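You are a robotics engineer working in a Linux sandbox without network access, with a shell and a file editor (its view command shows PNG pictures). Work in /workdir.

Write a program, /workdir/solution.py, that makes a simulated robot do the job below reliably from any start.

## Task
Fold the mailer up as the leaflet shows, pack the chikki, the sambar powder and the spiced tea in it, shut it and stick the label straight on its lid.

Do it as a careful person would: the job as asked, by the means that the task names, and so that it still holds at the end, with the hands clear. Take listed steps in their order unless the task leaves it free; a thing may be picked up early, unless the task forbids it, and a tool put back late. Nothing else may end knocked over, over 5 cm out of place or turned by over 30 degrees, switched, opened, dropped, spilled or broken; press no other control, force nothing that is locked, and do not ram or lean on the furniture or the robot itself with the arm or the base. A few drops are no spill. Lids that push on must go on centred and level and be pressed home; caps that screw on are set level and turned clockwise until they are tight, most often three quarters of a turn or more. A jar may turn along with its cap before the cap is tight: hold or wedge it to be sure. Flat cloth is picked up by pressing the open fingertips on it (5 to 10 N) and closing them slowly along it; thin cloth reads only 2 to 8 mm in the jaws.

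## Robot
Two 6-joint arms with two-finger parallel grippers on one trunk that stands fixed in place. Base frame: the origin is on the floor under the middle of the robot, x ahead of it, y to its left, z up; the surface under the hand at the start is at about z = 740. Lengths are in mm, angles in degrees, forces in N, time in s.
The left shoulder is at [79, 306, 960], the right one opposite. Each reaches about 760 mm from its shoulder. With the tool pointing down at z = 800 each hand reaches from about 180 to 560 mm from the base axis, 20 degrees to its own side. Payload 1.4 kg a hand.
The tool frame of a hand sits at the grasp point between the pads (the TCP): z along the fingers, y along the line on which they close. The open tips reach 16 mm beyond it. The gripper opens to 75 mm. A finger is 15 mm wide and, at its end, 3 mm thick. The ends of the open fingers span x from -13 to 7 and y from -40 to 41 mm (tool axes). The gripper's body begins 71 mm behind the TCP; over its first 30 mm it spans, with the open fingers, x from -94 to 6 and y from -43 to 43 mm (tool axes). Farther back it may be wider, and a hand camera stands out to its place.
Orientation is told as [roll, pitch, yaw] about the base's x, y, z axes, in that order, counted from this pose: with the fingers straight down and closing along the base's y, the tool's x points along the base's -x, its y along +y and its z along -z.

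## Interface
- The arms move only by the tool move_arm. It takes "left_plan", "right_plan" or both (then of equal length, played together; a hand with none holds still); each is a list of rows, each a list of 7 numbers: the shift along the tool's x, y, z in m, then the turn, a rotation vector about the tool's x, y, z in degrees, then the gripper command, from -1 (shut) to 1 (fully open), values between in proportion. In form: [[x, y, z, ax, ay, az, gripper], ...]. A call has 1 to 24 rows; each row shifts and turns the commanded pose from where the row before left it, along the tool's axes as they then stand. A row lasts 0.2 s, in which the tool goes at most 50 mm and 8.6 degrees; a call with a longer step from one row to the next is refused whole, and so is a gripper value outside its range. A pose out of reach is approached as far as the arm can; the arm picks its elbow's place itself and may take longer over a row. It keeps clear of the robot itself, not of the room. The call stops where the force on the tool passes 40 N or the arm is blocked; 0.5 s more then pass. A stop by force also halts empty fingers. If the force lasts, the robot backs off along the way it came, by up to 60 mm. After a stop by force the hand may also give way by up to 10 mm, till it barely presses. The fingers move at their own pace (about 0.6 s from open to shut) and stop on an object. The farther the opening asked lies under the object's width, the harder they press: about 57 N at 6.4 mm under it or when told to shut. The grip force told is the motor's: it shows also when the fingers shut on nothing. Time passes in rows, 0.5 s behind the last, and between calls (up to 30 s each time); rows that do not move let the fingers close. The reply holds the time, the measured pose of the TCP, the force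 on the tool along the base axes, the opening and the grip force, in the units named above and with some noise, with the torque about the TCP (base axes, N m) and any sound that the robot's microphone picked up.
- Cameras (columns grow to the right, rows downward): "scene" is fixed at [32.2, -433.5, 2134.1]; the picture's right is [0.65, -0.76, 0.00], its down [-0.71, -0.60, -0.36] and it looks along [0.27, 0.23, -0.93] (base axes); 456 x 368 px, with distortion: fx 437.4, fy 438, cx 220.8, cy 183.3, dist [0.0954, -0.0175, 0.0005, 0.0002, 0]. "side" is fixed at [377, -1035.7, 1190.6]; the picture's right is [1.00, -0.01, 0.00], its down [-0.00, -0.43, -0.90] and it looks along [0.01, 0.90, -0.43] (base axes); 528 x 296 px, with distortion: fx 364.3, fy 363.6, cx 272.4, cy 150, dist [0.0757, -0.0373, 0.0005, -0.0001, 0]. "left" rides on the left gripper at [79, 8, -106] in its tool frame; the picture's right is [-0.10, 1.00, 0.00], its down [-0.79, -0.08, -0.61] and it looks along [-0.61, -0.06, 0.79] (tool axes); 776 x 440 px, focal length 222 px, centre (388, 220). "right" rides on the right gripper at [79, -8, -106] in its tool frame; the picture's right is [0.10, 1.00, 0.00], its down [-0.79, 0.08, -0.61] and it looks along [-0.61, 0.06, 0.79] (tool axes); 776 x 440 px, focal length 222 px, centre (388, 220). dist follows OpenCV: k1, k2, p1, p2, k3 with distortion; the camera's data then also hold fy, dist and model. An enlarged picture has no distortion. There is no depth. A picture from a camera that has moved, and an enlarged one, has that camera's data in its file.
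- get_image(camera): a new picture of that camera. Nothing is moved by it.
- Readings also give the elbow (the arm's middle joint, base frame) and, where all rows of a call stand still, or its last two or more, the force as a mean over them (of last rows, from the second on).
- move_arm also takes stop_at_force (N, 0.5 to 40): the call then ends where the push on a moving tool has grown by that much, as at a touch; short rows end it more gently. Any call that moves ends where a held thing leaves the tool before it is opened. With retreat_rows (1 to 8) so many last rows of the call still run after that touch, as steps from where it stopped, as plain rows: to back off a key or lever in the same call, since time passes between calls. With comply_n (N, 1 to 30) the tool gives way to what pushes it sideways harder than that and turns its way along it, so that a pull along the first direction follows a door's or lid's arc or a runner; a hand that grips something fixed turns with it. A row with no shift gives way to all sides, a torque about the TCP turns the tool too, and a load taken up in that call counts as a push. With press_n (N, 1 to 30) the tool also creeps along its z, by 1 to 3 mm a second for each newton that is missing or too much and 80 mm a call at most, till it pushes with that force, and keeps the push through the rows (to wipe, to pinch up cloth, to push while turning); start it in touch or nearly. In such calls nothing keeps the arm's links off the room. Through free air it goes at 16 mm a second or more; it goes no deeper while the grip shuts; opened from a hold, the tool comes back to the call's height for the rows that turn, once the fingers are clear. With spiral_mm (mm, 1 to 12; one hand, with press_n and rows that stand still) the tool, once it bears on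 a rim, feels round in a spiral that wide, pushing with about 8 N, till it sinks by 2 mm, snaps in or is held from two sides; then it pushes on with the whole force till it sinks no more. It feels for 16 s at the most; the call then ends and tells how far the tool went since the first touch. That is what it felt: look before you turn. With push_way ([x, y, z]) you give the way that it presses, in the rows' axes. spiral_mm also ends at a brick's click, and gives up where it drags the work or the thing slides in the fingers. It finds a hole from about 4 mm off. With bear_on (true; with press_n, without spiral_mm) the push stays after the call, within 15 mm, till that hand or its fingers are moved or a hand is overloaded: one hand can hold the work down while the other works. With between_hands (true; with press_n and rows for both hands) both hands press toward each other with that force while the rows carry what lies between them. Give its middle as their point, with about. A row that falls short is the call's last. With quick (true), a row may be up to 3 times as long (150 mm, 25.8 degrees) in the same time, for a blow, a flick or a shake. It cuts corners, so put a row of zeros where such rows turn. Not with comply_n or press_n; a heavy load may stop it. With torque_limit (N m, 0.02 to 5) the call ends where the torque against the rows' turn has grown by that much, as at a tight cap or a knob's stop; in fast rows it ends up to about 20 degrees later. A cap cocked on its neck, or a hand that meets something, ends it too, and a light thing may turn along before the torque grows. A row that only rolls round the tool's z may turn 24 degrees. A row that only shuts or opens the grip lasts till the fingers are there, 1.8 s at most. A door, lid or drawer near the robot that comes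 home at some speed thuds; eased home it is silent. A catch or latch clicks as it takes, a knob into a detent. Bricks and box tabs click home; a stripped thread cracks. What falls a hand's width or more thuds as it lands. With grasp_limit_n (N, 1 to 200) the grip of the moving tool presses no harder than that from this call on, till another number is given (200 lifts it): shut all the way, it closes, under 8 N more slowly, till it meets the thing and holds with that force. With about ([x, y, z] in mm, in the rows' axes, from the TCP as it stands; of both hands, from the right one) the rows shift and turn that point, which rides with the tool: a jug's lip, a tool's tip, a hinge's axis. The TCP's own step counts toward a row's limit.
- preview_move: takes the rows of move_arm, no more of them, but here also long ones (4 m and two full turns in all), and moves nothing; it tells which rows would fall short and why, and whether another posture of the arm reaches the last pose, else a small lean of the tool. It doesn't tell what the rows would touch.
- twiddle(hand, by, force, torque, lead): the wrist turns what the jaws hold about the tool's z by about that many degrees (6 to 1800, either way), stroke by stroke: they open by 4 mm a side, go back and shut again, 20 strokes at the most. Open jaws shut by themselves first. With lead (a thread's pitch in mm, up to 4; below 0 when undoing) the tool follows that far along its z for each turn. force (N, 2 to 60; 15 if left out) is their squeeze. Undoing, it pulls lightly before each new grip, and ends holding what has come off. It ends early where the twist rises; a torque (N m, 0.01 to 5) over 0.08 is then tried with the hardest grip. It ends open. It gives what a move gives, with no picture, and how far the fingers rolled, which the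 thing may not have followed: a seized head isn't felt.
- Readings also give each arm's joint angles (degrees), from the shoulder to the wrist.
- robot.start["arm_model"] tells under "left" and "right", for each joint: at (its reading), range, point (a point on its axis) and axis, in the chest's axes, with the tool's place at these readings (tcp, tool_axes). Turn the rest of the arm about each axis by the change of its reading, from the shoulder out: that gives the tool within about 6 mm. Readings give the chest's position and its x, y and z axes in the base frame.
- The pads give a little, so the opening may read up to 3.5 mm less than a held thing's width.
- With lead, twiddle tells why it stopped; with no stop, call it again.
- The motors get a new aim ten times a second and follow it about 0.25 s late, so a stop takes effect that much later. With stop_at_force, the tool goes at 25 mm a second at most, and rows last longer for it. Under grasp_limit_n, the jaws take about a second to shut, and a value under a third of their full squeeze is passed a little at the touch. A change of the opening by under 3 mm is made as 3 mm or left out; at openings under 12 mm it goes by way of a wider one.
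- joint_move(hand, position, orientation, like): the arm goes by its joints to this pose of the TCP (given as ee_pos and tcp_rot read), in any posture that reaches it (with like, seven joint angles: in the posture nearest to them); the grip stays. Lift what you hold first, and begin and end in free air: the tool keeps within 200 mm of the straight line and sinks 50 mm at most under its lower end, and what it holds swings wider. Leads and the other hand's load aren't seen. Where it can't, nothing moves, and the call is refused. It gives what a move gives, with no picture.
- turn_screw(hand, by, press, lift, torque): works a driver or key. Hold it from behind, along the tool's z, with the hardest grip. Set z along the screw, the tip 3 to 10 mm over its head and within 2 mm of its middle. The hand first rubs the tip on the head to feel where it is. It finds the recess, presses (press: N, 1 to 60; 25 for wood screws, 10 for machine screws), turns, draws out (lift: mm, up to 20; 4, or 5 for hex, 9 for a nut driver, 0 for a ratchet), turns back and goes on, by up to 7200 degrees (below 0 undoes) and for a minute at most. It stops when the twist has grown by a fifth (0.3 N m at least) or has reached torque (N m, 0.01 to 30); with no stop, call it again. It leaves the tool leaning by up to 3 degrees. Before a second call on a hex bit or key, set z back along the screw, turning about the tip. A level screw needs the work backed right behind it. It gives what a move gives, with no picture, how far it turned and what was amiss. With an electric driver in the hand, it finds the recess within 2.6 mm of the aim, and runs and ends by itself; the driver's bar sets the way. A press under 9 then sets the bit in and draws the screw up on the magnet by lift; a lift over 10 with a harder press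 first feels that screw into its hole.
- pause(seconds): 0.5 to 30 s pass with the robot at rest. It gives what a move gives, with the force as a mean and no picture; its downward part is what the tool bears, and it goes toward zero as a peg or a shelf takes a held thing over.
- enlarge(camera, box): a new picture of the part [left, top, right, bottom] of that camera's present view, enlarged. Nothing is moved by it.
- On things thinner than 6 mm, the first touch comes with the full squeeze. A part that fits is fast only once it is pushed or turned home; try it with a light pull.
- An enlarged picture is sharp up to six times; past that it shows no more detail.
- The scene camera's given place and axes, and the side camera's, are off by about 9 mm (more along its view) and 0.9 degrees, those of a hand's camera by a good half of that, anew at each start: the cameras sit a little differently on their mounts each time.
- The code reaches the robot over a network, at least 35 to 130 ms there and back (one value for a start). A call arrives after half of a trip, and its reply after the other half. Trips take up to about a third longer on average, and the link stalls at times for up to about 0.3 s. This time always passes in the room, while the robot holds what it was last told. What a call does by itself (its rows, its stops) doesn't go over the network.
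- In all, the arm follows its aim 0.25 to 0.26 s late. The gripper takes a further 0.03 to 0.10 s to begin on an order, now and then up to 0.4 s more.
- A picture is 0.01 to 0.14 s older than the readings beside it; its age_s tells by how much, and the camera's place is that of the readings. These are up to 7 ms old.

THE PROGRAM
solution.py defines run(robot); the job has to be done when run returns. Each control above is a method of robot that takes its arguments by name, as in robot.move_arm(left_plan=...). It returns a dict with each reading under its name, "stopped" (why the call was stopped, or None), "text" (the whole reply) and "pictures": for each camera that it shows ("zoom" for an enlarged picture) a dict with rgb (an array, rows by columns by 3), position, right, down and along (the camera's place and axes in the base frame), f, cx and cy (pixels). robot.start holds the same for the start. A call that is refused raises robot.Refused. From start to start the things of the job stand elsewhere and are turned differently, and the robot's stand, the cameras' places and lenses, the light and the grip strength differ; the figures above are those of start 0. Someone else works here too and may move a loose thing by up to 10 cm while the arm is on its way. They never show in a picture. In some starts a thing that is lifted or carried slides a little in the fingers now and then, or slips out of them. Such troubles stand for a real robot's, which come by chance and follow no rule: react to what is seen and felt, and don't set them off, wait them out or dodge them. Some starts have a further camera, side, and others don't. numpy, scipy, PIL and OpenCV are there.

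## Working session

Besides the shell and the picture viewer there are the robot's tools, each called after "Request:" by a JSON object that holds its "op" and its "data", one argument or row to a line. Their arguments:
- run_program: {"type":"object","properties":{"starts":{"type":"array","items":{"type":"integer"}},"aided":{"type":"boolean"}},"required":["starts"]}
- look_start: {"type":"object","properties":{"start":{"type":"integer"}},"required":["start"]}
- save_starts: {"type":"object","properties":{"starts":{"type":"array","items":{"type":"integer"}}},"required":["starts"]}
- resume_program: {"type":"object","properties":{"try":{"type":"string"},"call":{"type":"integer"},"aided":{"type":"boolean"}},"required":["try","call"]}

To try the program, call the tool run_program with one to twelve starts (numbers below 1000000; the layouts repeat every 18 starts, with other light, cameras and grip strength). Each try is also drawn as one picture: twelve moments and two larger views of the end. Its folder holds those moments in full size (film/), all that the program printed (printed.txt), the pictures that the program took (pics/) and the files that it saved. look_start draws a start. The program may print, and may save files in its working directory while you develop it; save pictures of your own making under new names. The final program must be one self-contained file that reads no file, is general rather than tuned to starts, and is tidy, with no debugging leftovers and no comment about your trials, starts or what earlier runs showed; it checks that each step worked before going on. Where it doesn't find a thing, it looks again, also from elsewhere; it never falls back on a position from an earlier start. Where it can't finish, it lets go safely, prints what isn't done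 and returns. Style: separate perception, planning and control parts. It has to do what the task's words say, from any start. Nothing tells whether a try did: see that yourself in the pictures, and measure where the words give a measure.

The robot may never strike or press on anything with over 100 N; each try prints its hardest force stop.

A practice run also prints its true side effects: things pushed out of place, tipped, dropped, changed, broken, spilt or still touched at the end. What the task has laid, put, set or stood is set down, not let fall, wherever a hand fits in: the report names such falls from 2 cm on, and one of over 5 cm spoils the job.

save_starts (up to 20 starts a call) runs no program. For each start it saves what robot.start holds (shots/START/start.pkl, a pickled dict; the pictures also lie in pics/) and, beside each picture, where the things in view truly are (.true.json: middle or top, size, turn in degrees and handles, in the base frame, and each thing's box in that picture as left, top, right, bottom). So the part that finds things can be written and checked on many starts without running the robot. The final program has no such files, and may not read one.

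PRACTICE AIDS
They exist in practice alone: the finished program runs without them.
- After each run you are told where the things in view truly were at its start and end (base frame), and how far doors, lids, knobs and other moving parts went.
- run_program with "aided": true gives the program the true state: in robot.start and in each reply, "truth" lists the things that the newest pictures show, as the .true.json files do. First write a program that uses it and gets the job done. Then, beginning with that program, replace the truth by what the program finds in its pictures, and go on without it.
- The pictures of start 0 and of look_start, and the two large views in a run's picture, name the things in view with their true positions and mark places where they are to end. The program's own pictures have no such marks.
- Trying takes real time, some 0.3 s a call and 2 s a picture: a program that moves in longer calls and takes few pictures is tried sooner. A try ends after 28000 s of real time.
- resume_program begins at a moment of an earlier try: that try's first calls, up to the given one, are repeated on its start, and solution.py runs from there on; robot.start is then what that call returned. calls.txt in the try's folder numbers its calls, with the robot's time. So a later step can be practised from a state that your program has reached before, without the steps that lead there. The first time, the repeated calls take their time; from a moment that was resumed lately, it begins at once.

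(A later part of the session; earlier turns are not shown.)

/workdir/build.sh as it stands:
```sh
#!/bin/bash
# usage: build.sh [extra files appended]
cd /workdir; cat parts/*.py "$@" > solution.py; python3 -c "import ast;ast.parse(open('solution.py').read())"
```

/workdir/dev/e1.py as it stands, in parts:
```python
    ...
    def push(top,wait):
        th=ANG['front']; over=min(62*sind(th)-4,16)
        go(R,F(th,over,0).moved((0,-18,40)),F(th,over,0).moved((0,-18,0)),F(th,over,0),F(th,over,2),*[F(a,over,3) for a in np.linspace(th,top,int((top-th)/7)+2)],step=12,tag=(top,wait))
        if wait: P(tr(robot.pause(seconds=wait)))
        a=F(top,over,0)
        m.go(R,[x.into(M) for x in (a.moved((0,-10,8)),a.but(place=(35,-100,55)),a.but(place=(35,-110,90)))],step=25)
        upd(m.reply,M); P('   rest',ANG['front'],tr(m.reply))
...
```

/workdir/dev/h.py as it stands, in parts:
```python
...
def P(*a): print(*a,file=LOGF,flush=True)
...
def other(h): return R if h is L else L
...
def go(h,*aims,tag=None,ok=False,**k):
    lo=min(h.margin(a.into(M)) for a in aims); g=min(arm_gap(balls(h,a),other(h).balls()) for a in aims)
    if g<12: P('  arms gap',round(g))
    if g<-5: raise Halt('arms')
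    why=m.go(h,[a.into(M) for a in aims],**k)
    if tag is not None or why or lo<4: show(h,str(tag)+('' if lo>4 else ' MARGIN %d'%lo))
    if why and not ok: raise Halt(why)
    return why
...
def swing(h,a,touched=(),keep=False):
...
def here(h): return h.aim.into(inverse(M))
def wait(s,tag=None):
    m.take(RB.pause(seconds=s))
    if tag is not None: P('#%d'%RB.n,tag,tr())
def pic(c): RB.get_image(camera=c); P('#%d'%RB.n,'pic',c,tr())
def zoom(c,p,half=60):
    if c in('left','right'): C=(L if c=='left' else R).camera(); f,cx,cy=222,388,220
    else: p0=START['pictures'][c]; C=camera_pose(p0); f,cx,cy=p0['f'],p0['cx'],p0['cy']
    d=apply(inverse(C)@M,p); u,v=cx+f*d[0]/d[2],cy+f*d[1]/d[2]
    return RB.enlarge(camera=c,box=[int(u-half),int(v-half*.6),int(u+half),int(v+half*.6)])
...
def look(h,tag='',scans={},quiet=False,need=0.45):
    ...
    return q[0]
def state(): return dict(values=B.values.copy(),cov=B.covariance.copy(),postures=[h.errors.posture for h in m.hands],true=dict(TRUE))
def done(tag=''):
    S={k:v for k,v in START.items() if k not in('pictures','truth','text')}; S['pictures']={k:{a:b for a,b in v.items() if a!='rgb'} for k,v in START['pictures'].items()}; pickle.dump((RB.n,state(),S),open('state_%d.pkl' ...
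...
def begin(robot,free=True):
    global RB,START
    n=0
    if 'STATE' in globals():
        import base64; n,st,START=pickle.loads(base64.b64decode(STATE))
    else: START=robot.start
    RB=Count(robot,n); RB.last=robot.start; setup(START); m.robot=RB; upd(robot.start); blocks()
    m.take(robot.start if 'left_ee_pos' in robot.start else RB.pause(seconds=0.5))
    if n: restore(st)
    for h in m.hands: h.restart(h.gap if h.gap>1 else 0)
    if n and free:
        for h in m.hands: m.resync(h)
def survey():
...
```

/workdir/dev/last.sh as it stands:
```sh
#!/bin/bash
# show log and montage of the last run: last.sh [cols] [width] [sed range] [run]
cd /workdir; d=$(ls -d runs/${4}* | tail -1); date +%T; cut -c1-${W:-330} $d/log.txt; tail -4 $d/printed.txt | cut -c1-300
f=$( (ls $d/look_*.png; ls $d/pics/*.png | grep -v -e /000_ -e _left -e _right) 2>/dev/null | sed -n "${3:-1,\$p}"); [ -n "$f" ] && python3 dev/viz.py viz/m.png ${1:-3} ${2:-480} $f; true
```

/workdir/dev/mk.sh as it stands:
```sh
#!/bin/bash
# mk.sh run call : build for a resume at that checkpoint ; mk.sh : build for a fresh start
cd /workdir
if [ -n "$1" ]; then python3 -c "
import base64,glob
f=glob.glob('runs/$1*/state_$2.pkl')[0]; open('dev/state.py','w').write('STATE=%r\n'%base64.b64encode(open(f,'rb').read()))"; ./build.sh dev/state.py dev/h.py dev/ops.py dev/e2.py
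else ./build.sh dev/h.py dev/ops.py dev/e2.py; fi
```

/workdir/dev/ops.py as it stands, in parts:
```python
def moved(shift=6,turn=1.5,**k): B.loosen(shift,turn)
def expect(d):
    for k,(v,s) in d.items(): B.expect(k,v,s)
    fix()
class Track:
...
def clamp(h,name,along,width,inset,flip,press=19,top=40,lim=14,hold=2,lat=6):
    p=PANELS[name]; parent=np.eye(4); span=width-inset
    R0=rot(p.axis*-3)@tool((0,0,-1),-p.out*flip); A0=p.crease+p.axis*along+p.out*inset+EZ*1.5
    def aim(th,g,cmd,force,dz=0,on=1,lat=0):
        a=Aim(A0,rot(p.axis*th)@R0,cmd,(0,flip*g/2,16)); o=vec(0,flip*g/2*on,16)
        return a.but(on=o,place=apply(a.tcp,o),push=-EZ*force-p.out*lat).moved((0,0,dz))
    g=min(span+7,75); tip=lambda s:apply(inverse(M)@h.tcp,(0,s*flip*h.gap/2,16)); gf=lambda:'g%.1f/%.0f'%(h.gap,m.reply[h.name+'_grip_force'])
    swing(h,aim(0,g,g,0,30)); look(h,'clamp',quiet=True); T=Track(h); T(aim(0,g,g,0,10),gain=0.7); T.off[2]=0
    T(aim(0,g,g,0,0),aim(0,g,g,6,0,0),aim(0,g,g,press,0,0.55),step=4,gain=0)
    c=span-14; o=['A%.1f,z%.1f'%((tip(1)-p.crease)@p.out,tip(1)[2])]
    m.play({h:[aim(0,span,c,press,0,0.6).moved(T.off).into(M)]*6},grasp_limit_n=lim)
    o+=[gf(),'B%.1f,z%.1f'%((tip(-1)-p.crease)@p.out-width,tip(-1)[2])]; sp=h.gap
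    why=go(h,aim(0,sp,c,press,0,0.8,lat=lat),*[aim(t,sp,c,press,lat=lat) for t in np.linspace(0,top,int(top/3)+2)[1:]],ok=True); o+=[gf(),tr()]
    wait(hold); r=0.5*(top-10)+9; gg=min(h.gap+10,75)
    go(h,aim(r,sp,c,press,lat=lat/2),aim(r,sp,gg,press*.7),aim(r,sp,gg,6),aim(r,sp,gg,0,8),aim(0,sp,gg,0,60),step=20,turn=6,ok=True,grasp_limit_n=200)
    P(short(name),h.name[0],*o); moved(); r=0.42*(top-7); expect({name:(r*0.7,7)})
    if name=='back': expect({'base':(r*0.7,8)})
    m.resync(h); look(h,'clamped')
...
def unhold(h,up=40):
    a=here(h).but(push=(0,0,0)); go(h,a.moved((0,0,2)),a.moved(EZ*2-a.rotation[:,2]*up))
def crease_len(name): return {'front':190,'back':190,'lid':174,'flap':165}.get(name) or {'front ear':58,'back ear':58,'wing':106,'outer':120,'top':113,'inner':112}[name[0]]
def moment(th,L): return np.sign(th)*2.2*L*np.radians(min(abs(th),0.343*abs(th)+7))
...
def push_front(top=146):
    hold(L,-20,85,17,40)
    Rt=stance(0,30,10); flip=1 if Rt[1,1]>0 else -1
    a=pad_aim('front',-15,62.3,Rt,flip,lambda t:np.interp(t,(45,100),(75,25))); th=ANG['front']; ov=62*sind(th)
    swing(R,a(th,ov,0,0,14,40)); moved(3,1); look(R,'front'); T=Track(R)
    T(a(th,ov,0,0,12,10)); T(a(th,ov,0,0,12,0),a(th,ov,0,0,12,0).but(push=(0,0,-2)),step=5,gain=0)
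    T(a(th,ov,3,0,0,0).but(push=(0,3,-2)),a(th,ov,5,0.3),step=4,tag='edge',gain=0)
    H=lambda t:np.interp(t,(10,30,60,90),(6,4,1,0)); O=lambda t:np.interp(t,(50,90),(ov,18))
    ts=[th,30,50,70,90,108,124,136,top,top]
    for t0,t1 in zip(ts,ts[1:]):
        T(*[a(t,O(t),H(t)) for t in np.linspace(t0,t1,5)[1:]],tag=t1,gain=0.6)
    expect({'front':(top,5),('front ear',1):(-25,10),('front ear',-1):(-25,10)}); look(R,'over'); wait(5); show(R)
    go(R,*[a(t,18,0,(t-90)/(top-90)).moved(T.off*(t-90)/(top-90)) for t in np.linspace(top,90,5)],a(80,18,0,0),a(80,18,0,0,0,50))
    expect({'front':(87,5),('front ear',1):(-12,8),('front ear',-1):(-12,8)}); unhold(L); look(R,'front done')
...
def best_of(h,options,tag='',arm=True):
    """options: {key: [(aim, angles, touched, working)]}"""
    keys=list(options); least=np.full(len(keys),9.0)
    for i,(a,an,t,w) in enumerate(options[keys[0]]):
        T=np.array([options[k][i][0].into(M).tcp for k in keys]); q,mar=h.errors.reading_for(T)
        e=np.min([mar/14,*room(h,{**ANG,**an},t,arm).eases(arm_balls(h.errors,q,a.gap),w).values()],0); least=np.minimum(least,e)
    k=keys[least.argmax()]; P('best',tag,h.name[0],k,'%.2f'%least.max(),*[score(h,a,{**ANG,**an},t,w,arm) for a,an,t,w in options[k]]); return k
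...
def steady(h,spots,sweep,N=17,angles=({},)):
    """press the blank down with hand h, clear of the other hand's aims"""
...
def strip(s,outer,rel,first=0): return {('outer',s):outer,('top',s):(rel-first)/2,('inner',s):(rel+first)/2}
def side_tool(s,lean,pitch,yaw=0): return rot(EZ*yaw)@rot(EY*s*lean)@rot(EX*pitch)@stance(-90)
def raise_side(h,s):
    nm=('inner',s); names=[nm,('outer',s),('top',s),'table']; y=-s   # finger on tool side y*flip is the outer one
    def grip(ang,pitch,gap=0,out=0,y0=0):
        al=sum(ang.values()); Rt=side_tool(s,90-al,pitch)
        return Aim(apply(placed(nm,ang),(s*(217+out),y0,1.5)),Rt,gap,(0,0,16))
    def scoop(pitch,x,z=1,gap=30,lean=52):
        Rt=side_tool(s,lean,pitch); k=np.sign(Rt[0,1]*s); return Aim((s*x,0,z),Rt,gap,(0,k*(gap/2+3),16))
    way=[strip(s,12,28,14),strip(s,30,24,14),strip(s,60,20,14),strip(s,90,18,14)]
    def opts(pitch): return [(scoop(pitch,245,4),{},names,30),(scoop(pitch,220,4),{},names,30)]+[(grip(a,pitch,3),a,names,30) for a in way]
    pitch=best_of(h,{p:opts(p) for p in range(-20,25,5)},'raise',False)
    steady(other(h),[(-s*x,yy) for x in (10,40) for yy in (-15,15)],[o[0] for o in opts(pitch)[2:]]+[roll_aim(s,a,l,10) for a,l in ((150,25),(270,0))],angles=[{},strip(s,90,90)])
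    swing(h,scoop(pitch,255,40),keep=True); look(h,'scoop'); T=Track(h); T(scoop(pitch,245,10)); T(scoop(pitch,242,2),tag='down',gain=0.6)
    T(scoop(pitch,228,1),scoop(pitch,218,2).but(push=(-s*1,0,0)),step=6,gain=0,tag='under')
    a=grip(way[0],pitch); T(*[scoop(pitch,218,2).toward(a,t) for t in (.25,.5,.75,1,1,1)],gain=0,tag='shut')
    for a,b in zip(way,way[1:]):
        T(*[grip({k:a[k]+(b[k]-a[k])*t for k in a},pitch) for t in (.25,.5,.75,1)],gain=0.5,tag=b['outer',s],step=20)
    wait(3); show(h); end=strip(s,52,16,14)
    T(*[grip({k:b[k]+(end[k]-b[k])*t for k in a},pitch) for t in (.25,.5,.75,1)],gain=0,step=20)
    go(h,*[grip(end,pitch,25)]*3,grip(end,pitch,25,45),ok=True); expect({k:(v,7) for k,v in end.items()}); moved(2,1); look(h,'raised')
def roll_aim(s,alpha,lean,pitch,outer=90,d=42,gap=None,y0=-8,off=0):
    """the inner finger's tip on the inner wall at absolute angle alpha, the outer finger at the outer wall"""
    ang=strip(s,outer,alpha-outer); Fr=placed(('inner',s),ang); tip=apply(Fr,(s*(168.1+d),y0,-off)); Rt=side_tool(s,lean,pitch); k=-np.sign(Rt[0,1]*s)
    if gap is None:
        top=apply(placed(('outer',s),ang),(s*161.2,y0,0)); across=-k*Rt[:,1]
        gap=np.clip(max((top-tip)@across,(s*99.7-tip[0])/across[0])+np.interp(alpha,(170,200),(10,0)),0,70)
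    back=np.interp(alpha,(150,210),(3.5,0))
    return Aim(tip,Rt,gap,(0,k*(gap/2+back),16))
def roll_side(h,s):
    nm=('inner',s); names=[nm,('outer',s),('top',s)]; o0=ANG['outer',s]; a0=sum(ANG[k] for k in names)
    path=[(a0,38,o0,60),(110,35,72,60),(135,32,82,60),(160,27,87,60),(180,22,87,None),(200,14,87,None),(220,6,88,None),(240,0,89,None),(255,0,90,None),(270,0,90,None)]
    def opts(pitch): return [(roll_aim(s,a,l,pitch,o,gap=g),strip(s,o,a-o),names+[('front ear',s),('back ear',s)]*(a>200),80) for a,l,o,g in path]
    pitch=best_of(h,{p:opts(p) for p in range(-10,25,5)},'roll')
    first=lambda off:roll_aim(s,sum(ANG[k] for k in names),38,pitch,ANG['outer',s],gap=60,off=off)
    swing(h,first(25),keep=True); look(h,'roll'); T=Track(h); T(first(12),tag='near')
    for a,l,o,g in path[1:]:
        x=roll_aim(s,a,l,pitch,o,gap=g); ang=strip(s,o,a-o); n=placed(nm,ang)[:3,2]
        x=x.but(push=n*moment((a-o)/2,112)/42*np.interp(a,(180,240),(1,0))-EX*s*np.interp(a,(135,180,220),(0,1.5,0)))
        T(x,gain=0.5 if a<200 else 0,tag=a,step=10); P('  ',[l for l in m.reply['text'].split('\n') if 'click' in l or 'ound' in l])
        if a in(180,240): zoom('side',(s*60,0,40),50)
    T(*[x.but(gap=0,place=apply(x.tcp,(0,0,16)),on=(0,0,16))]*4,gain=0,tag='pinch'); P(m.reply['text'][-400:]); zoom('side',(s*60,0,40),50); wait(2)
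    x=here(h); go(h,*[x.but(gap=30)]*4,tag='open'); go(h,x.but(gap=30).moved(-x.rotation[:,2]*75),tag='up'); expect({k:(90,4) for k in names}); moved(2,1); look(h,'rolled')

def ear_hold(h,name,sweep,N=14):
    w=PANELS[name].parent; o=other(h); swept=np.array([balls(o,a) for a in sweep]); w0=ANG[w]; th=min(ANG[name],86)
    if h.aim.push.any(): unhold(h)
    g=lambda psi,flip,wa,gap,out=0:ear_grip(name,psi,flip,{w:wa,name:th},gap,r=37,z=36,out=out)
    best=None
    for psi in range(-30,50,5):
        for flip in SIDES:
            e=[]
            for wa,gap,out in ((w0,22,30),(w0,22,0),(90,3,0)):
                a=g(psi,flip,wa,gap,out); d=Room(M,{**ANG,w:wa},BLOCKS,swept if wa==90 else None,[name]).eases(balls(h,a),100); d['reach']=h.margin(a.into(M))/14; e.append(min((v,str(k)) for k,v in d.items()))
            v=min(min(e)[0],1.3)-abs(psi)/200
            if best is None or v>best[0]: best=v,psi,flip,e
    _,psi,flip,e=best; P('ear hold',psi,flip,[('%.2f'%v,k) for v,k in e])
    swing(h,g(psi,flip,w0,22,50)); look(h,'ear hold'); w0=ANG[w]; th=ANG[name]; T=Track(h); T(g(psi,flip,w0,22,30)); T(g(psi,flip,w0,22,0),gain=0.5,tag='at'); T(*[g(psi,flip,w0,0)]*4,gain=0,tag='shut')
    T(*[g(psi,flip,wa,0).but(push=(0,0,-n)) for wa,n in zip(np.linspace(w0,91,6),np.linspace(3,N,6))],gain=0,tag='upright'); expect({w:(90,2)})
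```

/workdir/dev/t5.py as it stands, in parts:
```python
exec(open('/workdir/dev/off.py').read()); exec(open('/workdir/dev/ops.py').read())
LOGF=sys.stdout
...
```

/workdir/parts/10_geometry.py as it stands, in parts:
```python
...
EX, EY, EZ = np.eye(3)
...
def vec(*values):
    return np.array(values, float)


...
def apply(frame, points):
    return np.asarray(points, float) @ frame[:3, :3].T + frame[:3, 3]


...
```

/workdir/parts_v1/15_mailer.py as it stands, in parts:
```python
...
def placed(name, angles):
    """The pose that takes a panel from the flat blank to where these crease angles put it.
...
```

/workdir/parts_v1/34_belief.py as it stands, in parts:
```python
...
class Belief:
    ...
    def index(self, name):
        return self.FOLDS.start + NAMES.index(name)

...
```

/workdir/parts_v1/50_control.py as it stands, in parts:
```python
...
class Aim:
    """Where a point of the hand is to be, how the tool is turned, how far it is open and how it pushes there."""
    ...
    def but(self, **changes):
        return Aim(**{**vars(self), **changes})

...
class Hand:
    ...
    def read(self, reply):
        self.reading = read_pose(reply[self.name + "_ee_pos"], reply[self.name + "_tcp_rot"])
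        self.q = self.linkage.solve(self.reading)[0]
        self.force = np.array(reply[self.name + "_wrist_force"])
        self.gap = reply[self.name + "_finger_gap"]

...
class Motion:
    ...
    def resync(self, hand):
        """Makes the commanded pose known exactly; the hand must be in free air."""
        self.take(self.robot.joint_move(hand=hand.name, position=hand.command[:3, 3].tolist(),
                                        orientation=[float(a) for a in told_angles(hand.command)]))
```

Request:
{"op": "resume_program", "data": {
  "try": "051_start10",
  "call": 228,
  "aided": true
}}

```text
start 10: the program ran to its end; ended at 437 s after 23 calls; force stops 0; side effects: parcel left back ear is still touched; parcel right side is still touched; parcel right inner is still touched; picture: runs/052_start10/film.png
truly, at the start (base frame, mm): mailer middle [391.0, -20.0, 741.0], turned -73.0 degrees; chikki middle [373.0, -516.0, 749.0], turned -139.0 degrees; mailer inside top [395.0, -19.0, 743.0], turned -73.0 degrees; sambar powder middle [370.0, 331.0, 751.0], turned 179.0 degrees; spiced tea middle [294.0, -304.0, 751.0], turned -154.0 degrees; label middle [545.0, -311.0, 815.0], turned -74.0 degrees; mailer right front ear middle [341.0, -162.0, 741.0], turned to -0.0 degrees (shut 90.0, open 0.0); mailer right wall top middle [439.0, -178.0, 741.0], turned to 0.0 degrees (shut 90.0, open 0.0); mailer right inner wall middle [449.0, -210.0, 741.0], turned to 0.0 degrees (shut 90.0, open 0.0); mailer right outer wall middle [429.0, -144.0, 741.0], turned to -0.0 degrees (shut 90.0, open 0.0); mailer left inner wall middle [333.0, 170.0, 741.0], turned to 0.0 degrees (shut 90.0, open 0.0); mailer front wall middle [304.0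, -46.0, 741.0], turned to 0.0 degrees (shut 90.0, open 0.0); mailer left wall top middle [343.0, 138.0, 741.0], turned to 0.0 degrees (shut 90.0, open 0.0); mailer right back ear middle [511.0, -110.0, 741.0], turned to 0.0 degrees (shut 90.0, open 0.0); label feeder middle [581.0, -300.0, 777.0], turned -74.0 degrees; mailer left outer wall middle [353.0, 104.0, 741.0], turned to -0.0 degrees (shut 90.0, open 0.0)
truly, at the end (base frame, mm): mailer middle [347.0, 20.0, 742.0], turned -86.0 degrees; chikki middle [373.0, -516.0, 749.0], turned -139.0 degrees; mailer inside top [351.0, 20.0, 744.0], turned -86.0 degrees; sambar powder middle [370.0, 331.0, 751.0], turned 179.0 degrees; spiced tea middle [294.0, -304.0, 751.0], turned -154.0 degrees; label middle [545.0, -311.0, 815.0], turned -74.0 degrees; mailer right wall top middle [353.0, -75.0, 807.0], turned to 54.9 degrees (shut 90.0, open 0.0); mailer right inner wall middle [352.0, -60.0, 780.0], turned to 102.6 degrees (shut 90.0, open 0.0); mailer right outer wall middle [354.0, -78.0, 774.0], turned to 90.3 degrees (shut 90.0, open 0.0); mailer left back ear middle [372.0, 122.0, 772.0], turned to 78.5 degrees (shut 90.0, open 0.0); mailer right front ear middle [315.0, -77.0, 776.0], turned to 91.8 degrees (shut 90.0, open 0.0); mailer right back ear middle [386.0, -72.0, 772.0], turned to 89.8 degrees (shut 90.0, open 0.0); mailer left front ear middle [299.0, 121.0, 776.0], turned to 69.2 degrees (shut 90.0, open 0.0); mailer left outer wall middle [337.0, 150.0, 742.0], turned to 0.1 degrees (shut 90.0, open 0.0); mailer left wall top middle [335.0, 184.0, 742.0], turned to 0.8 degrees (shut 90.0, open 0.0); mailer left lid wing middle [417.0, 135.0, 860.0], turned to 15.1 degrees (shut 90.0, open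 0.0)
truly, parts that move: mailer right front ear turns from 90 (shut) to 0 (open) degrees: -0 at the start, -6.1 to 147 on the way, 91.8 at the end; mailer right wall top turns from 90 (shut) to 0 (open) degrees: 0 at the start, -1 to 62.6 on the way, 54.9 at the end; mailer right inner wall turns from 90 (shut) to 0 (open) degrees: 0 at the start, 0 to 102.6 on the way, 102.6 at the end; mailer right outer wall turns from 90 (shut) to 0 (open) degrees: -0 at the start, -0.2 to 90.4 on the way, 90.3 at the end; mailer left inner wall turns from 90 (shut) to 0 (open) degrees: 0 at the start, 0 to 14.4 on the way, 14.4 at the end; mailer front wall turns from 90 (shut) to 0 (open) degrees: 0 at the start, 0 to 92.4 on the way, 78.2 at the end; mailer left wall top turns from 90 (shut) to 0 (open) degrees: 0 at the start, -0.1 to 1 on the way, 0.8 at the end; mailer right back ear turns from 90 (shut) to 0 (open) degrees: 0 at the start, -12.3 to 138.7 on the way, 89.8 at the end
```

```bash
cd /workdir; W=240 dev/last.sh 3 480 | grep -v '^   \[\]'
```

```text
11:51:12
ear hold 35 -1 [('1.70', "('front ear', -1)"), ('1.33', "('wing', -1)"), ('1.09', "('front ear', -1)")]
#233 look ear hold l q0.69/332/1 d [10.8  9.7 -0.4] E[354.   14.9 738.3 -86. ] front=81 back=75 lid=-28 flap=-19 fe+=82 be+=78 o+=45 t+=2 i+=14 fe-=69 be-=78 w-=15 o-=-2 t-=5 i-=11 T[344, 22, 741] y-86.0 t0 fe-=69 front=78 be-=81 i+=15 back
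#235 at l err [1.2 1.7 0.3] rot [-0.3 -0.1  0.3] off [-0.7 -0.7  2.2] F [-1.2 -3.8  0.1] g22.0 T[344, 22, 741] y-86.0 t0 fe-=69 be-=81 i+=15 back=75 i-=14 w-=15 lid=-28
#236 shut l err [1.2 1.6 0.5] rot [ 0.  -0.2  0.3] off [-0.7 -0.7  2.2] F [1.2 1.1 0.2] g2.1 T[345, 20, 741] y-85.0 t0 fe-=69 be-=78 i+=15 back=75 i-=14 w-=15 lid=-28
#237 upright l err [-0.5 -2.5  1.7] rot [-0.8  0.2 -0.3] off [-0.7 -0.7  2.2] F [ 0.9 -1.6 14.5] g2.1 T[345, 20, 742] y-85.0 t0 fe-=69 be-=78 i+=15 back=91 i-=14 w-=15
#238 pic side T[345, 20, 742] y-85.0 t0 fe-=69 be-=78 i+=15 back=91 i-=14 w-=15
== #238  E[354.   14.9 738.3 -86. ] front=81 back=90 lid=-28 flap=-19 fe+=82 be+=78 o+=45 t+=2 i+=14 fe-=69 be-=78 w-=15 o-=-2 t-=5 i-=11
best roll r 5 -0.01 1.53i+ 2.13w+ 1.47w+ 1.00w+ 0.71w+ -0.01fe+ 0.51w+ 0.37w+ 0.23w+ 0.17w+
#240 look roll r q0.71/289/0 d [4.2 6.  0. ] E[349.7  17.  738.5 -85.8] front=80 back=91 lid=-28 flap=-20 fe+=83 be+=78 o+=46 i+=12 fe-=69 be-=78 w-=14 t-=5 i-=12 T[345, 20, 742] y-85.0 t0 fe-=69 be-=78 i+=15 back=91 o+=45 i-=14 w-=15
#241 near r err [ 1.2 -2.4  1.7] rot [-0.3 -0.  -0.3] off [-0.9  1.9 -1.3] F [ 1.3  0.9 -1.7] g59.8 T[345, 20, 742] y-85.0 t0 fe-=69 be-=78 i+=15 back=91 o+=45 i-=14 w-=15
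#242 110 r err [-1.8  1.9 -1.2] rot [-0.2  0.1  0.2] off [-0.1  1.  -0.8] F [ 1.7 -0.4 -1.2] g59.8 T[346, 20, 742] y-85.0 t0 fe-=69 be-=78 i+=19 t+=2 fe+=87 o+=80 w-=15 be+=89
#243 135 r err [ 1.2  1.2 -1.6] rot [ 0.1 -0.2 -0.1] off [-0.6  0.4  0.1] F [ 1.6 -1.9  0.9] g59.8 T[345, 20, 742] y-85.0 t0 fe-=69 be-=78 i+=28 t+=8 fe+=90 o+=90 w-=15 be+=90
#244 160 r err [ 3.7  1.  -2.6] rot [-0.1 -0.7 -0.4] off [-2.5 -0.1  1.3] F [ 4.2 -1.5  2.3] g59.8 T[345, 20, 741] y-85.0 t0 fe-=69 be-=78 i+=42 t+=28 fe+=91 o+=90 w-=15 be+=90
#245 180 r err [-2.3  0.2 -0.2] rot [-0.   0.2 -0. ] off [-1.4 -0.2  1.4] F [ 3.1 -4.1  2.4] g54.9 T[345, 20, 741] y-85.0 t0 fe-=69 be-=78 i+=41 t+=49 fe+=93 o+=90 w-=15 be+=90
#247 200 r err [0.4 0.3 2. ] rot [-0.2 -0.1 -0.1] off [-1.4 -0.2  1.4] F [ 3.8 -5.2  3.2] g44.8 T[345, 20, 741] y-85.0 t0 fe-=69 be-=78 i+=45 t+=63 fe+=95 o+=90 w-=15 be+=90
#248 220 r err [4.1 0.9 5.8] rot [-0.3 -1.1 -0.2] off [-1.4 -0.2  1.4] F [-1.8  1.1  1.9] g32.9 T[345, 20, 741] y-85.0 t0 fe-=69 be-=78 i+=74 t+=59 fe+=93 o+=90 w-=15 be+=90
#249 240 r err [-0.2  0.8 10.6] rot [-0.3  0.2 -0.2] off [-1.4 -0.2  1.4] F [ 2.4 -1.5  4.9] g28.3 T[345, 20, 741] y-85.0 t0 fe-=69 be-=78 i+=84 t+=59 fe+=92 o+=90 w-=15 be+=90
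#251 None r aim [89.3 -7.8 56.4] is [89.3 -7.8 56.4] F [0.6 0.2 0.6] o1 g20.3/5 stopped in row 1 (right hand): the held thing left the tool; the commanded pose is now the T[347, 20, 742] y-86.0 t1 fe-=69 be-=78 i+=103 t+=55 fe+=92 o+=90 w-=
HALT stopped in row 1 (right hand): the held thing left the tool; the commanded pose is now the measured one
```

View /workdir/viz/m.png

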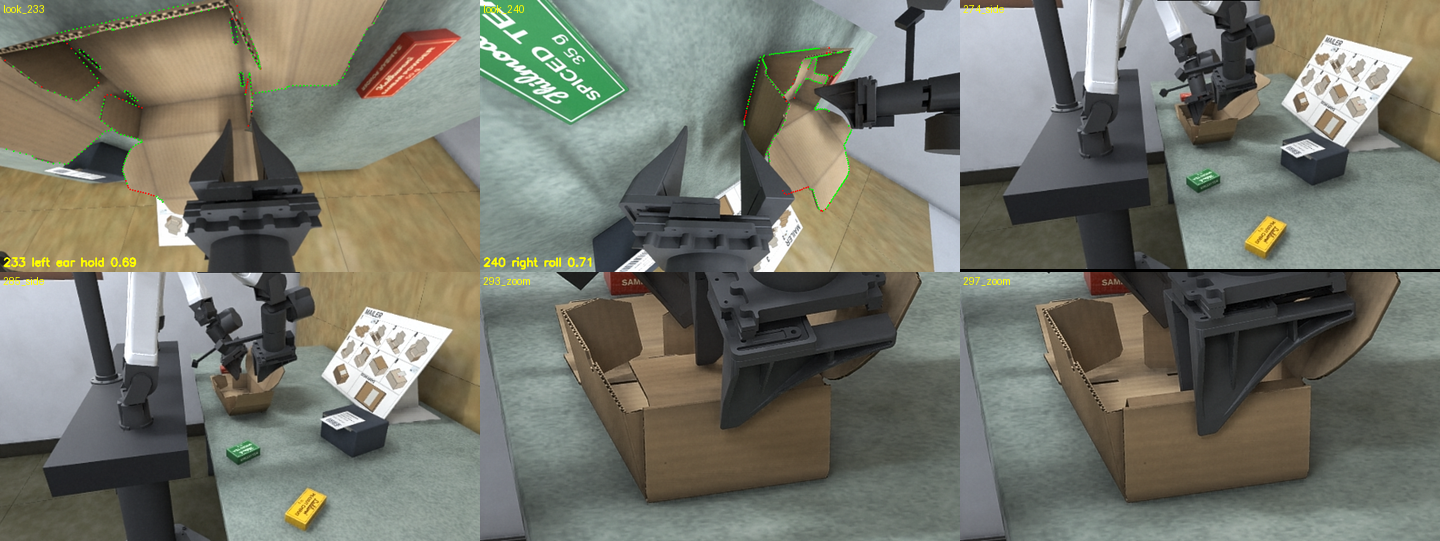

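```bash
cd /workdir; python3 - <<'E'
import re
s=open('dev/h.py').read()
s=s.replace("true=dict(TRUE))\ndef done","true=dict(TRUE),hands=[(h.command,h.aim_q,h.lead,vars(h.aim)) for h in m.hands],extra=dict(EXTRA))\nEXTRA={}\ndef done")
s=s.replace("""    if n and free:
        for h in m.hands: m.resync(h)""","""    if n and 'hands' in st:
        EXTRA.update(st['extra'])
        for h,(h.command,h.aim_q,h.lead,a) in zip(m.hands,st['hands']): h.aim=Aim(**a)
    elif n and free:
        for h in m.hands: m.resync(h)""")
s=s.replace("for h,(h.command,h.aim_q,h.lead,a) in zip(m.hands,st['hands']): h.aim=Aim(**a)","for h,x in zip(m.hands,st['hands']): h.command,h.aim_q,h.lead=x[:3]; h.aim=Aim(**x[3])")
open('dev/h.py','w').write(s)
s=open('dev/ops.py').read()
a=s.index('def roll_side'); b=s.index('def ear_hold')
s=s[:a]+'''def roll_side(h,s):
    nm=('inner',s); names=[nm,('outer',s),('top',s)]; o0=ANG['outer',s]; a0=sum(ANG[k] for k in names)
    path=[(a0,38,o0,60),(110,35,70,60),(135,32,80,60),(160,27,87,60),(180,22,87,None),(200,14,87,None),(220,6,88,None),(240,0,89,None),(255,0,90,None),(270,0,90,None)]
    def opts(pitch): return [(roll_aim(s,a,l,pitch,o,gap=g),strip(s,o,a-o),names+[('front ear',s),('back ear',s)]*(a>170),80) for a,l,o,g in path]
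    pitch=best_of(h,{p:opts(p) for p in range(-10,25,5)},'roll')
    first=lambda off:roll_aim(s,sum(ANG[k] for k in names),38,pitch,ANG['outer',s],gap=60,off=off,d=46)
    swing(h,first(25),keep=True); look(h,'roll'); T=Track(h); T(first(12))
    for a,l,o,g in path[1:]:
        x=roll_aim(s,a,l,pitch,o,gap=g,d=46); ang=strip(s,o,a-o); n=placed(nm,ang)[:3,2]; f=n*moment((a-o)/2,112)/46
        x=x.but(push=f*(np.interp(a,(180,220),(1,0)),1,1)-EX*s*np.interp(a,(135,180,220),(0,1.5,0))-EZ*np.interp(a,(180,240),(0,3)))
        T(x,gain=0.5 if a<200 else vec(0,0,0.5),tag=a if a>170 else None,step=10,ok=True); sound()
        if a in(240,): zoom('side',(s*60,0,40),50)
    T(*[x.but(gap=0,place=apply(x.tcp,(0,0,16)),on=(0,0,16))]*4,gain=0,tag='pinch',ok=True); sound(); zoom('side',(s*60,0,40),50); wait(2)
    x=here(h).but(push=(0,0,0)); go(h,*[x.but(gap=30)]*4,tag='open',ok=True); go(h,x.but(gap=30).moved(-x.rotation[:,2]*75),tag='up'); expect({k:(90,4) for k in names}); moved(2,1); look(h,'rolled')
def sound():
    for l in m.reply['text'].split('\\n'):
        if 'click' in l or 'sound' in l.lower() or 'hear' in l: P('   SOUND',l[:200])
'''+s[b:]
s=s.replace("""    if h.aim.push.any(): unhold(h)
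    g=lambda psi""","""    if h.aim.push.any(): unhold(h); m.resync(h)
    g=lambda psi""")
s=s.replace("""    a=here(h).but(push=(0,0,0)); go(h,a.moved((0,0,2)),a.moved(EZ*2-a.rotation[:,2]*up))""","""    a=here(h).but(push=(0,0,0)); go(h,a.moved((0,0,2)),a.moved((0,0,6)),a.moved(EZ*6-a.rotation[:,2]*up))""")
s=s.replace("gain=0.5,tag=b['outer',s],step=20)","gain=0.5,step=20)").replace(",tag='down',gain=0.6)",",gain=0.6)").replace(",gain=0,tag='under')",",gain=0)")
open('dev/ops.py','w').write(s)
E
cat > dev/e2.py <<'E'
def main(robot):
    begin(robot)
    raise_side(R,1); done()
    ear_hold(L,('back ear',-1),[roll_aim(1,a,l,10) for a,l in ((150,25),(270,0))]); done()
    roll_side(R,1); pic('side'); done()
E
dev/mk.sh 051 211
```

```text
(no output)
```

Request:
{"op": "resume_program", "data": {
  "try": "051_start10",
  "call": 211,
  "aided": true
}}

```text
start 10: the program ran to its end; ended at 449 s after 46 calls; force stops 0; side effects: parcel left back ear is still touched; picture: runs/053_start10/film.png
truly, at the start (base frame, mm): mailer middle [391.0, -20.0, 741.0], turned -73.0 degrees; chikki middle [373.0, -516.0, 749.0], turned -139.0 degrees; mailer inside top [395.0, -19.0, 743.0], turned -73.0 degrees; sambar powder middle [370.0, 331.0, 751.0], turned 179.0 degrees; spiced tea middle [294.0, -304.0, 751.0], turned -154.0 degrees; label middle [545.0, -311.0, 815.0], turned -74.0 degrees; mailer right front ear middle [341.0, -162.0, 741.0], turned to -0.0 degrees (shut 90.0, open 0.0); mailer right wall top middle [439.0, -178.0, 741.0], turned to 0.0 degrees (shut 90.0, open 0.0); mailer right inner wall middle [449.0, -210.0, 741.0], turned to 0.0 degrees (shut 90.0, open 0.0); mailer right outer wall middle [429.0,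 -144.0, 741.0], turned to -0.0 degrees (shut 90.0, open 0.0); mailer left inner wall middle [333.0, 170.0, 741.0], turned to 0.0 degrees (shut 90.0, open 0.0); mailer front wall middle [304.0, -46.0, 741.0], turned to 0.0 degrees (shut 90.0, open 0.0); mailer left wall top middle [343.0, 138.0, 741.0], turned to 0.0 degrees (shut 90.0, open 0.0); mailer right back ear middle [511.0, -110.0, 741.0], turned to 0.0 degrees (shut 90.0, open 0.0); label feeder middle [581.0, -300.0, 777.0], turned -74.0 degrees; mailer left outer wall middle [353.0, 104.0, 741.0], turned to -0.0 degrees (shut 90.0, open 0.0)
truly, at the end (base frame, mm): mailer middle [357.0, 14.0, 742.0], turned -87.0 degrees; chikki middle [373.0, -516.0, 749.0], turned -139.0 degrees; mailer inside top [361.0, 14.0, 743.0], turned -87.0 degrees; sambar powder middle [370.0, 331.0, 751.0], turned 179.0 degrees; spiced tea middle [294.0, -304.0, 751.0], turned -154.0 degrees; label middle [545.0, -311.0, 815.0], turned -74.0 degrees; mailer left back ear middle [384.0, 115.0, 771.0], turned to 79.9 degrees (shut 90.0, open 0.0); mailer right wall top middle [362.0, -82.0, 805.0], turned to 80.8 degrees (shut 90.0, open 0.0); mailer left front ear middle [317.0, 108.0, 773.0], turned to 85.9 degrees (shut 90.0, open 0.0); mailer left outer wall middle [349.0, 143.0, 742.0], turned to 0.3 degrees (shut 90.0, open 0.0); mailer right front ear middle [328.0, -83.0, 773.0], turned to 89.5 degrees (shut 90.0, open 0.0); mailer right inner wall middle [362.0, -78.0, 775.0], turned to 98.4 degrees (shut 90.0, open 0.0); mailer right outer wall middle [362.0, -85.0, 773.0], turned to 89.6 degrees (shut 90.0, open 0.0); mailer left wall top middle [347.0, 178.0, 742.0], turned to 0.8 degrees (shut 90.0, open 0.0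); mailer left lid wing middle [430.0, 127.0, 859.0], turned to 15.1 degrees (shut 90.0, open 0.0); mailer right back ear middle [394.0, -80.0, 771.0], turned to 89.5 degrees (shut 90.0, open 0.0)
truly, parts that move: mailer right front ear turns from 90 (shut) to 0 (open) degrees: -0 at the start, -6.1 to 147 on the way, 89.5 at the end; mailer right wall top turns from 90 (shut) to 0 (open) degrees: 0 at the start, -1.3 to 93.3 on the way, 80.8 at the end; mailer right inner wall turns from 90 (shut) to 0 (open) degrees: 0 at the start, 0 to 99.3 on the way, 98.4 at the end; mailer right outer wall turns from 90 (shut) to 0 (open) degrees: -0 at the start, -0.2 to 90.4 on the way, 89.6 at the end; mailer left inner wall turns from 90 (shut) to 0 (open) degrees: 0 at the start, 0 to 14.3 on the way, 14.3 at the end; mailer front wall turns from 90 (shut) to 0 (open) degrees: 0 at the start, 0 to 92.4 on the way, 84.4 at the end; mailer left wall top turns from 90 (shut) to 0 (open) degrees: 0 at the start, -0.1 to 1 on the way, 0.8 at the end; mailer right back ear turns from 90 (shut) to 0 (open) degrees: 0 at the start, -12.3 to 138.7 on the way, 89.5 at the end
```

```bash
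cd /workdir; W=240 dev/last.sh 3 480 '3,$p'
```

```text
11:59:57
best raise r 10 1.19 1.40table 1.23i+ 1.26i+ 1.26i+ 1.19i+ 1.19i+
steady l 0.69 (-40, -15) t24>-155 c-118
#218 look scoop r q0.76/324/0 d [-0.4  2.  -0.8] E[359.2   8.8 738.2 -86.5] front=87 back=78 lid=-30 flap=-19 fe+=86 be+=81 t+=4 i+=11 fe-=87 be-=89 w-=15 t-=5 i-=11 T[357, 12, 741] y-86.0 t0 fe+=86 i+=14 front=85 back=77 fe-=86 be-=81
#222 shut r err [-2.1 -0.2 -2.8] rot [-0.1  0.5  0.2] off [ 0.7  1.8 -1. ] F [-1.5  0.8 -1.9] g2.1 T[357, 11, 741] y-86.0 t0 fe+=86 o+=12 t+=4 i+=22 front=85 back=77 fe-=86 be-=81
#226  r aim [ 83.1   1.3 122.4] is [ 86.3   0.7 114.8] F [ 2.  -0.4 -3.9] o16 g2.1/59  T[357, 10, 742] y-86.0 t0 fe+=90 o+=90 t+=2 be+=90 i+=17 front=84 back=76 fe-=86 be-=81
#229 look raised r q0.78/313/0 d [-1.9 -1.3  0.1] E[359.7   7.8 738.3 -86.5] front=87 back=77 lid=-30 flap=-19 fe+=87 be+=82 o+=45 t+=2 i+=13 fe-=87 be-=89 w-=14 t-=5 i-=12 T[357, 10, 741] y-86.0 t0 fe+=86 o+=48 i+=14 front=84 back=76 fe-=8
== #229  E[359.7   7.8 738.3 -86.5] front=87 back=77 lid=-30 flap=-19 fe+=87 be+=82 o+=45 t+=2 i+=13 fe-=87 be-=89 w-=14 t-=5 i-=12
ear hold 35 -1 [('1.69', "('front ear', -1)"), ('1.32', "('wing', -1)"), ('1.09', "('front ear', -1)")]
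#233 look ear hold l q0.69/353/0 d [-0.6 -1.2  0.1] E[360.2   7.6 738.4 -86.5] front=87 back=77 lid=-30 flap=-19 fe+=85 be+=81 o+=45 t+=3 i+=13 fe-=86 be-=79 w-=14 t-=6 i-=12 T[357, 10, 741] y-86.0 t0 i+=14 i-=14 front=84 back=76 fe-=86 be-
#235 at l err [ 0.   0.5 -1.2] rot [-0.3  0.2 -0.1] off [-0.7  0.1  1.6] F [-1.  -1.6  0.4] g22.0 T[357, 10, 741] y-86.0 t0 i+=14 i-=14 front=84 back=76 fe-=86 be-=81 w-=15
#236 shut l err [1.4 2.1 0.2] rot [-0.1  0.  -0.1] off [-0.7  0.1  1.6] F [-0.1  1.   0.3] g2.1 T[357, 10, 742] y-86.0 t0 i+=14 i-=14 back=76 fe-=86 be-=79 w-=15 lid=-28
#237 upright l err [ 0.8 -1.1 -0.6] rot [-0.2 -0.  -0.5] off [-0.7  0.1  1.6] F [ 0.8  1.4 11.8] g2.1 T[357, 10, 742] y-86.0 t0 i+=14 i-=14 back=90 fe-=86 be-=78 w-=15
== #237  E[360.2   7.6 738.4 -86.5] front=87 back=90 lid=-30 flap=-19 fe+=85 be+=81 o+=45 t+=3 i+=13 fe-=86 be-=79 w-=14 t-=6 i-=12
best roll r 20 1.42 1.69i+ 2.88reach 2.97fe+ 2.51w+ 2.21w+ 1.91front 1.49fe+ 1.42fe+ 1.43fe+ 1.45fe+
#239 look roll r q0.71/304/0 d [ 1.3  1.  -0.1] E[360.1   7.8 738.5 -86.4] front=87 back=91 lid=-29 flap=-19 fe+=86 be+=81 o+=46 t+=2 i+=13 fe-=86 be-=79 w-=14 o-=-2 t-=5 i-=12 T[357, 10, 742] y-86.0 t0 o+=46 i+=14 i-=14 back=91 fe-=86 be-=
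#244 180 r err [-1.9 -0.4 -0.5] rot [-0.5  0.   0.3] off [-0.4  2.3  2. ] F [ 2.1 -1.4  2.1] g59.8 T[355, 11, 742] y-87.0 t0 fe+=90 o+=90 t+=52 be+=90 i+=40 fe-=86 be-=80 w-=15
#245 200 r err [ 3.  -0.3 -2.2] rot [-0.8 -0.6  0.1] off [-0.4  2.3  3.1] F [ 3.  -2.2  2. ] g49.0 T[355, 11, 741] y-87.0 t0 fe+=90 o+=90 t+=74 be+=90 i+=41 fe-=86 be-=80 w-=15
#246 220 r err [ 0.7 -0.5 -1.1] rot [-0.9 -0.3  0.2] off [-0.4  2.3  3.6] F [ 2.3 -3.3  2.7] g42.0 T[355, 11, 741] y-87.0 t0 fe+=90 o+=90 t+=91 be+=90 i+=42 fe-=86 be-=80 w-=15
#247 240 r err [0.4 0.3 0.4] rot [-0.8  0.   0.1] off [-0.4  2.3  3.5] F [-0.4  0.8  2.3] g32.5 T[355, 11, 741] y-87.0 t0 fe+=90 o+=90 t+=93 be+=90 i+=57 fe-=86 be-=80 w-=15
#249 None r aim [ 88.8 -12.6  42.3] is [ 88.8 -12.6  42.3] F [ 0.1 -0.2  0.5] o1 g21.7/2 stopped in row 2 (right hand): the held thing left the tool; the commanded pose is now the T[357, 12, 742] y-88.0 t1 fe+=90 o+=90 t+=89 be+=90 i+=74 fe
#249 255 r err [-0.1  0.9  6. ] rot [-0.5  0.4 -0.7] off [-0.4  2.3  0.5] F [ 0.1 -0.2  0.5] g21.7 T[357, 12, 742] y-88.0 t1 fe+=90 o+=90 t+=89 be+=90 i+=74 fe-=86 be-=81 w-=15
#250 None r aim [ 93.9 -12.   39.9] is [ 93.9 -12.   39.9] F [-2.1  3.4 -0.2] o1 g10.5/0 stopped in row 2 (right hand): the held thing left the tool; the commanded pose is now the heard: click, click T[356, 14, 742] y-87.0 t0 fe+=90 o+=90 t
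#250 270 r err [-1.   1.4  6.4] rot [-0.4  0.6 -0.5] off [-0.4  2.3 -2.7] F [-2.1  3.4 -0.2] g10.5 T[356, 14, 742] y-87.0 t0 fe+=90 o+=90 t+=81 be+=90 i+=99 fe-=86 be-=80 w-=15
   SOUND heard: click, click
#251 pinch r err [-1.9  0.5  5.6] rot [-0.3  0.3 -0.3] off [-0.4  2.3 -2.7] F [ 0.7 -2.1 11. ] g8.8 T[356, 14, 742] y-87.0 t0 fe+=90 o+=90 t+=81 be+=90 i+=99 fe-=86 be-=80 w-=15
#254 open r aim [94.4 -5.7 15.8] is [94.6 -7.5 13.7] F [-0.1 -0.2  1.4] o1 g29.7/0  T[357, 14, 742] y-87.0 t0 fe+=90 o+=90 t+=81 be+=90 i+=98 fe-=86 be-=80 w-=15
#255 up r aim [ 94.4 -31.4  86.2] is [ 94.4 -31.   85.1] F [ 1.5  0.7 -2.3] o2 g29.7/0  T[357, 14, 742] y-87.0 t0 fe+=90 o+=90 t+=81 be+=90 i+=98 fe-=86 be-=80 w-=15
#256 look rolled r q0.78/251/0 d [ 2.7  1.  -0. ] E[359.7   8.8 738.4 -87.1] front=88 back=92 lid=-29 flap=-19 fe+=86 be+=81 o+=89 t+=90 i+=90 fe-=86 be-=79 w-=14 t-=6 i-=11 T[357, 14, 742] y-87.0 t0 fe+=90 o+=90 t+=81 be+=90 i+=98 fe-=86 b
#257 pic side T[357, 14, 742] y-87.0 t0 fe+=90 o+=90 t+=81 be+=90 i+=98 fe-=86 be-=80 w-=15
== #257  E[359.7   8.8 738.4 -87.1] front=88 back=92 lid=-29 flap=-19 fe+=86 be+=81 o+=89 t+=90 i+=90 fe-=86 be-=79 w-=14 t-=6 i-=11
```

```bash
cd /workdir; cat >> dev/ops.py <<'E'
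def wall_aim(s,gap,dz=0,N=0,pitch=15,y=-12,lean=0): 
    Rt=side_tool(s,lean,pitch); return Aim(vec(s*94.8,y,40)-Rt[:,2]*dz,Rt,gap,(0,0,16),(0,0,-N))
def wall_hold(h,s,N=12,**k):
    swing(h,wall_aim(s,32,50,**k),keep=True); T=Track(h); T(wall_aim(s,32,32,**k)); T(wall_aim(s,32,0,**k),gain=0.5); T(*[wall_aim(s,0,**k)]*4,wall_aim(s,0,0,N,**k),gain=0,tag='wall held')
def let_go(h,gap=25,back=60):
    x=here(h).but(push=(0,0,0)); go(h,x,*[x.but(gap=gap)]*3,x.but(gap=gap).moved(-x.rotation[:,2]*back),ok=True)
E
python3 - <<'E'
s=open('/workdir/dev/ops.py').read()
s=s.replace("def raise_side(h,s):","def raise_side(h,s,hold=True):").replace("    steady(other(h),[(-s*x,yy) for x in (10,40)","    if hold: steady(other(h),[(-s*x,yy) for x in (10,40)")
open('/workdir/dev/ops.py','w').write(s)
E
cat > dev/e2.py <<'E'
def main(robot):
    begin(robot)
    wall_hold(R,1); let_go(L); pic('side'); done()
    raise_side(L,-1,False); pic('side'); done()
    roll_side(L,-1); let_go(R); look(R); pic('side'); done()
E
dev/mk.sh 053 257
```

```text
(no output)
```

Request:
{"op": "resume_program", "data": {
  "try": "053_start10",
  "call": 257,
  "aided": true
}}

```text
start 10: the program ran to its end; ended at 510 s after 43 calls; force stops 0; side effects: none; picture: runs/054_start10/film.png
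truly, at the start (base frame, mm): mailer middle [391.0, -20.0, 741.0], turned -73.0 degrees; chikki middle [373.0, -516.0, 749.0], turned -139.0 degrees; mailer inside top [395.0, -19.0, 743.0], turned -73.0 degrees; sambar powder middle [370.0, 331.0, 751.0], turned 179.0 degrees; spiced tea middle [294.0, -304.0, 751.0], turned -154.0 degrees; label middle [545.0, -311.0, 815.0], turned -74.0 degrees; mailer right front ear middle [341.0, -162.0, 741.0], turned to -0.0 degrees (shut 90.0, open 0.0); mailer right wall top middle [439.0, -178.0, 741.0], turned to 0.0 degrees (shut 90.0, open 0.0); mailer right inner wall middle [449.0, -210.0, 741.0], turned to 0.0 degrees (shut 90.0, open 0.0); mailer right outer wall middle [429.0, -144.0, 741.0], turned to -0.0 degrees (shut 90.0, open 0.0); mailer left inner wall middle [333.0, 170.0, 741.0], turned to 0.0 degrees (shut 90.0, open 0.0); mailer front wall middle [304.0, -46.0, 741.0], turned to 0.0 degrees (shut 90.0, open 0.0); mailer left wall top middle [343.0, 138.0, 741.0], turned to 0.0 degrees (shut 90.0, open 0.0); mailer right back ear middle [511.0, -110.0, 741.0], turned to 0.0 degrees (shut 90.0, open 0.0); label feeder middle [581.0, -300.0, 777.0], turned -74.0 degrees; mailer left outer wall middle [353.0, 104.0, 741.0], turned to -0.0 degrees (shut 90.0, open 0.0)
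truly, at the end (base frame, mm): mailer middle [375.0, 27.0, 741.0], turned -87.0 degrees; chikki middle [373.0, -516.0, 749.0], turned -139.0 degrees; mailer inside top [379.0, 27.0, 743.0], turned -87.0 degrees; sambar powder middle [370.0, 331.0, 751.0], turned 179.0 degrees; spiced tea middle [294.0, -304.0, 751.0], turned -154.0 degrees; label middle [545.0, -311.0, 815.0], turned -74.0 degrees; mailer left wall top middle [371.0, 122.0, 805.0], turned to 75.0 degrees (shut 90.0, open 0.0); mailer left front ear middle [337.0, 120.0, 773.0], turned to 89.5 degrees (shut 90.0, open 0.0); mailer right wall top middle [379.0, -68.0, 805.0], turned to 80.0 degrees (shut 90.0, open 0.0); mailer left inner wall middle [371.0, 118.0, 775.0], turned to 104.1 degrees (shut 90.0, open 0.0); mailer left outer wall middle [371.0, 125.0, 773.0], turned to 89.7 degrees (shut 90.0, open 0.0); mailer right front ear middle [346.0, -70.0, 773.0], turned to 89.5 degrees (shut 90.0, open 0.0); mailer right inner wall middle [379.0, -65.0, 775.0], turned to 99.2 degrees (shut 90.0, open 0.0); mailer front wall middle [315.0, 24.0, 773.0], turned to 88.1 degrees (shut 90.0, open 0.0); mailer right outer wall middle [380.0, -72.0, 773.0], turned to 89.6 degrees (shut 90.0, open 0.0); mailer right lid wing middle [466.0, -80.0, 856.0], turned to -0.5 degrees (shut 90.0, open 0.0)
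truly, parts that move: mailer right front ear turns from 90 (shut) to 0 (open) degrees: -0 at the start, -0 to 90.1 on the way, 89.5 at the end; mailer right wall top turns from 90 (shut) to 0 (open) degrees: 0 at the start, -1.3 to 93.3 on the way, 80 at the end; mailer right inner wall turns from 90 (shut) to 0 (open) degrees: 0 at the start, 0 to 100.2 on the way, 99.2 at the end; mailer right outer wall turns from 90 (shut) to 0 (open) degrees: -0 at the start, -0 to 90.4 on the way, 89.6 at the end; mailer left inner wall turns from 90 (shut) to 0 (open) degrees: 0 at the start, 0 to 108 on the way, 104.1 at the end; mailer front wall turns from 90 (shut) to 0 (open) degrees: 0 at the start, 0 to 88.1 on the way, 88.1 at the end; mailer left wall top turns from 90 (shut) to 0 (open) degrees: 0 at the start, -0.5 to 98.3 on the way, 75 at the end; mailer right back ear turns from 90 (shut) to 0 (open) degrees: 0 at the start, 0 to 90 on the way, 89.5 at the end
```

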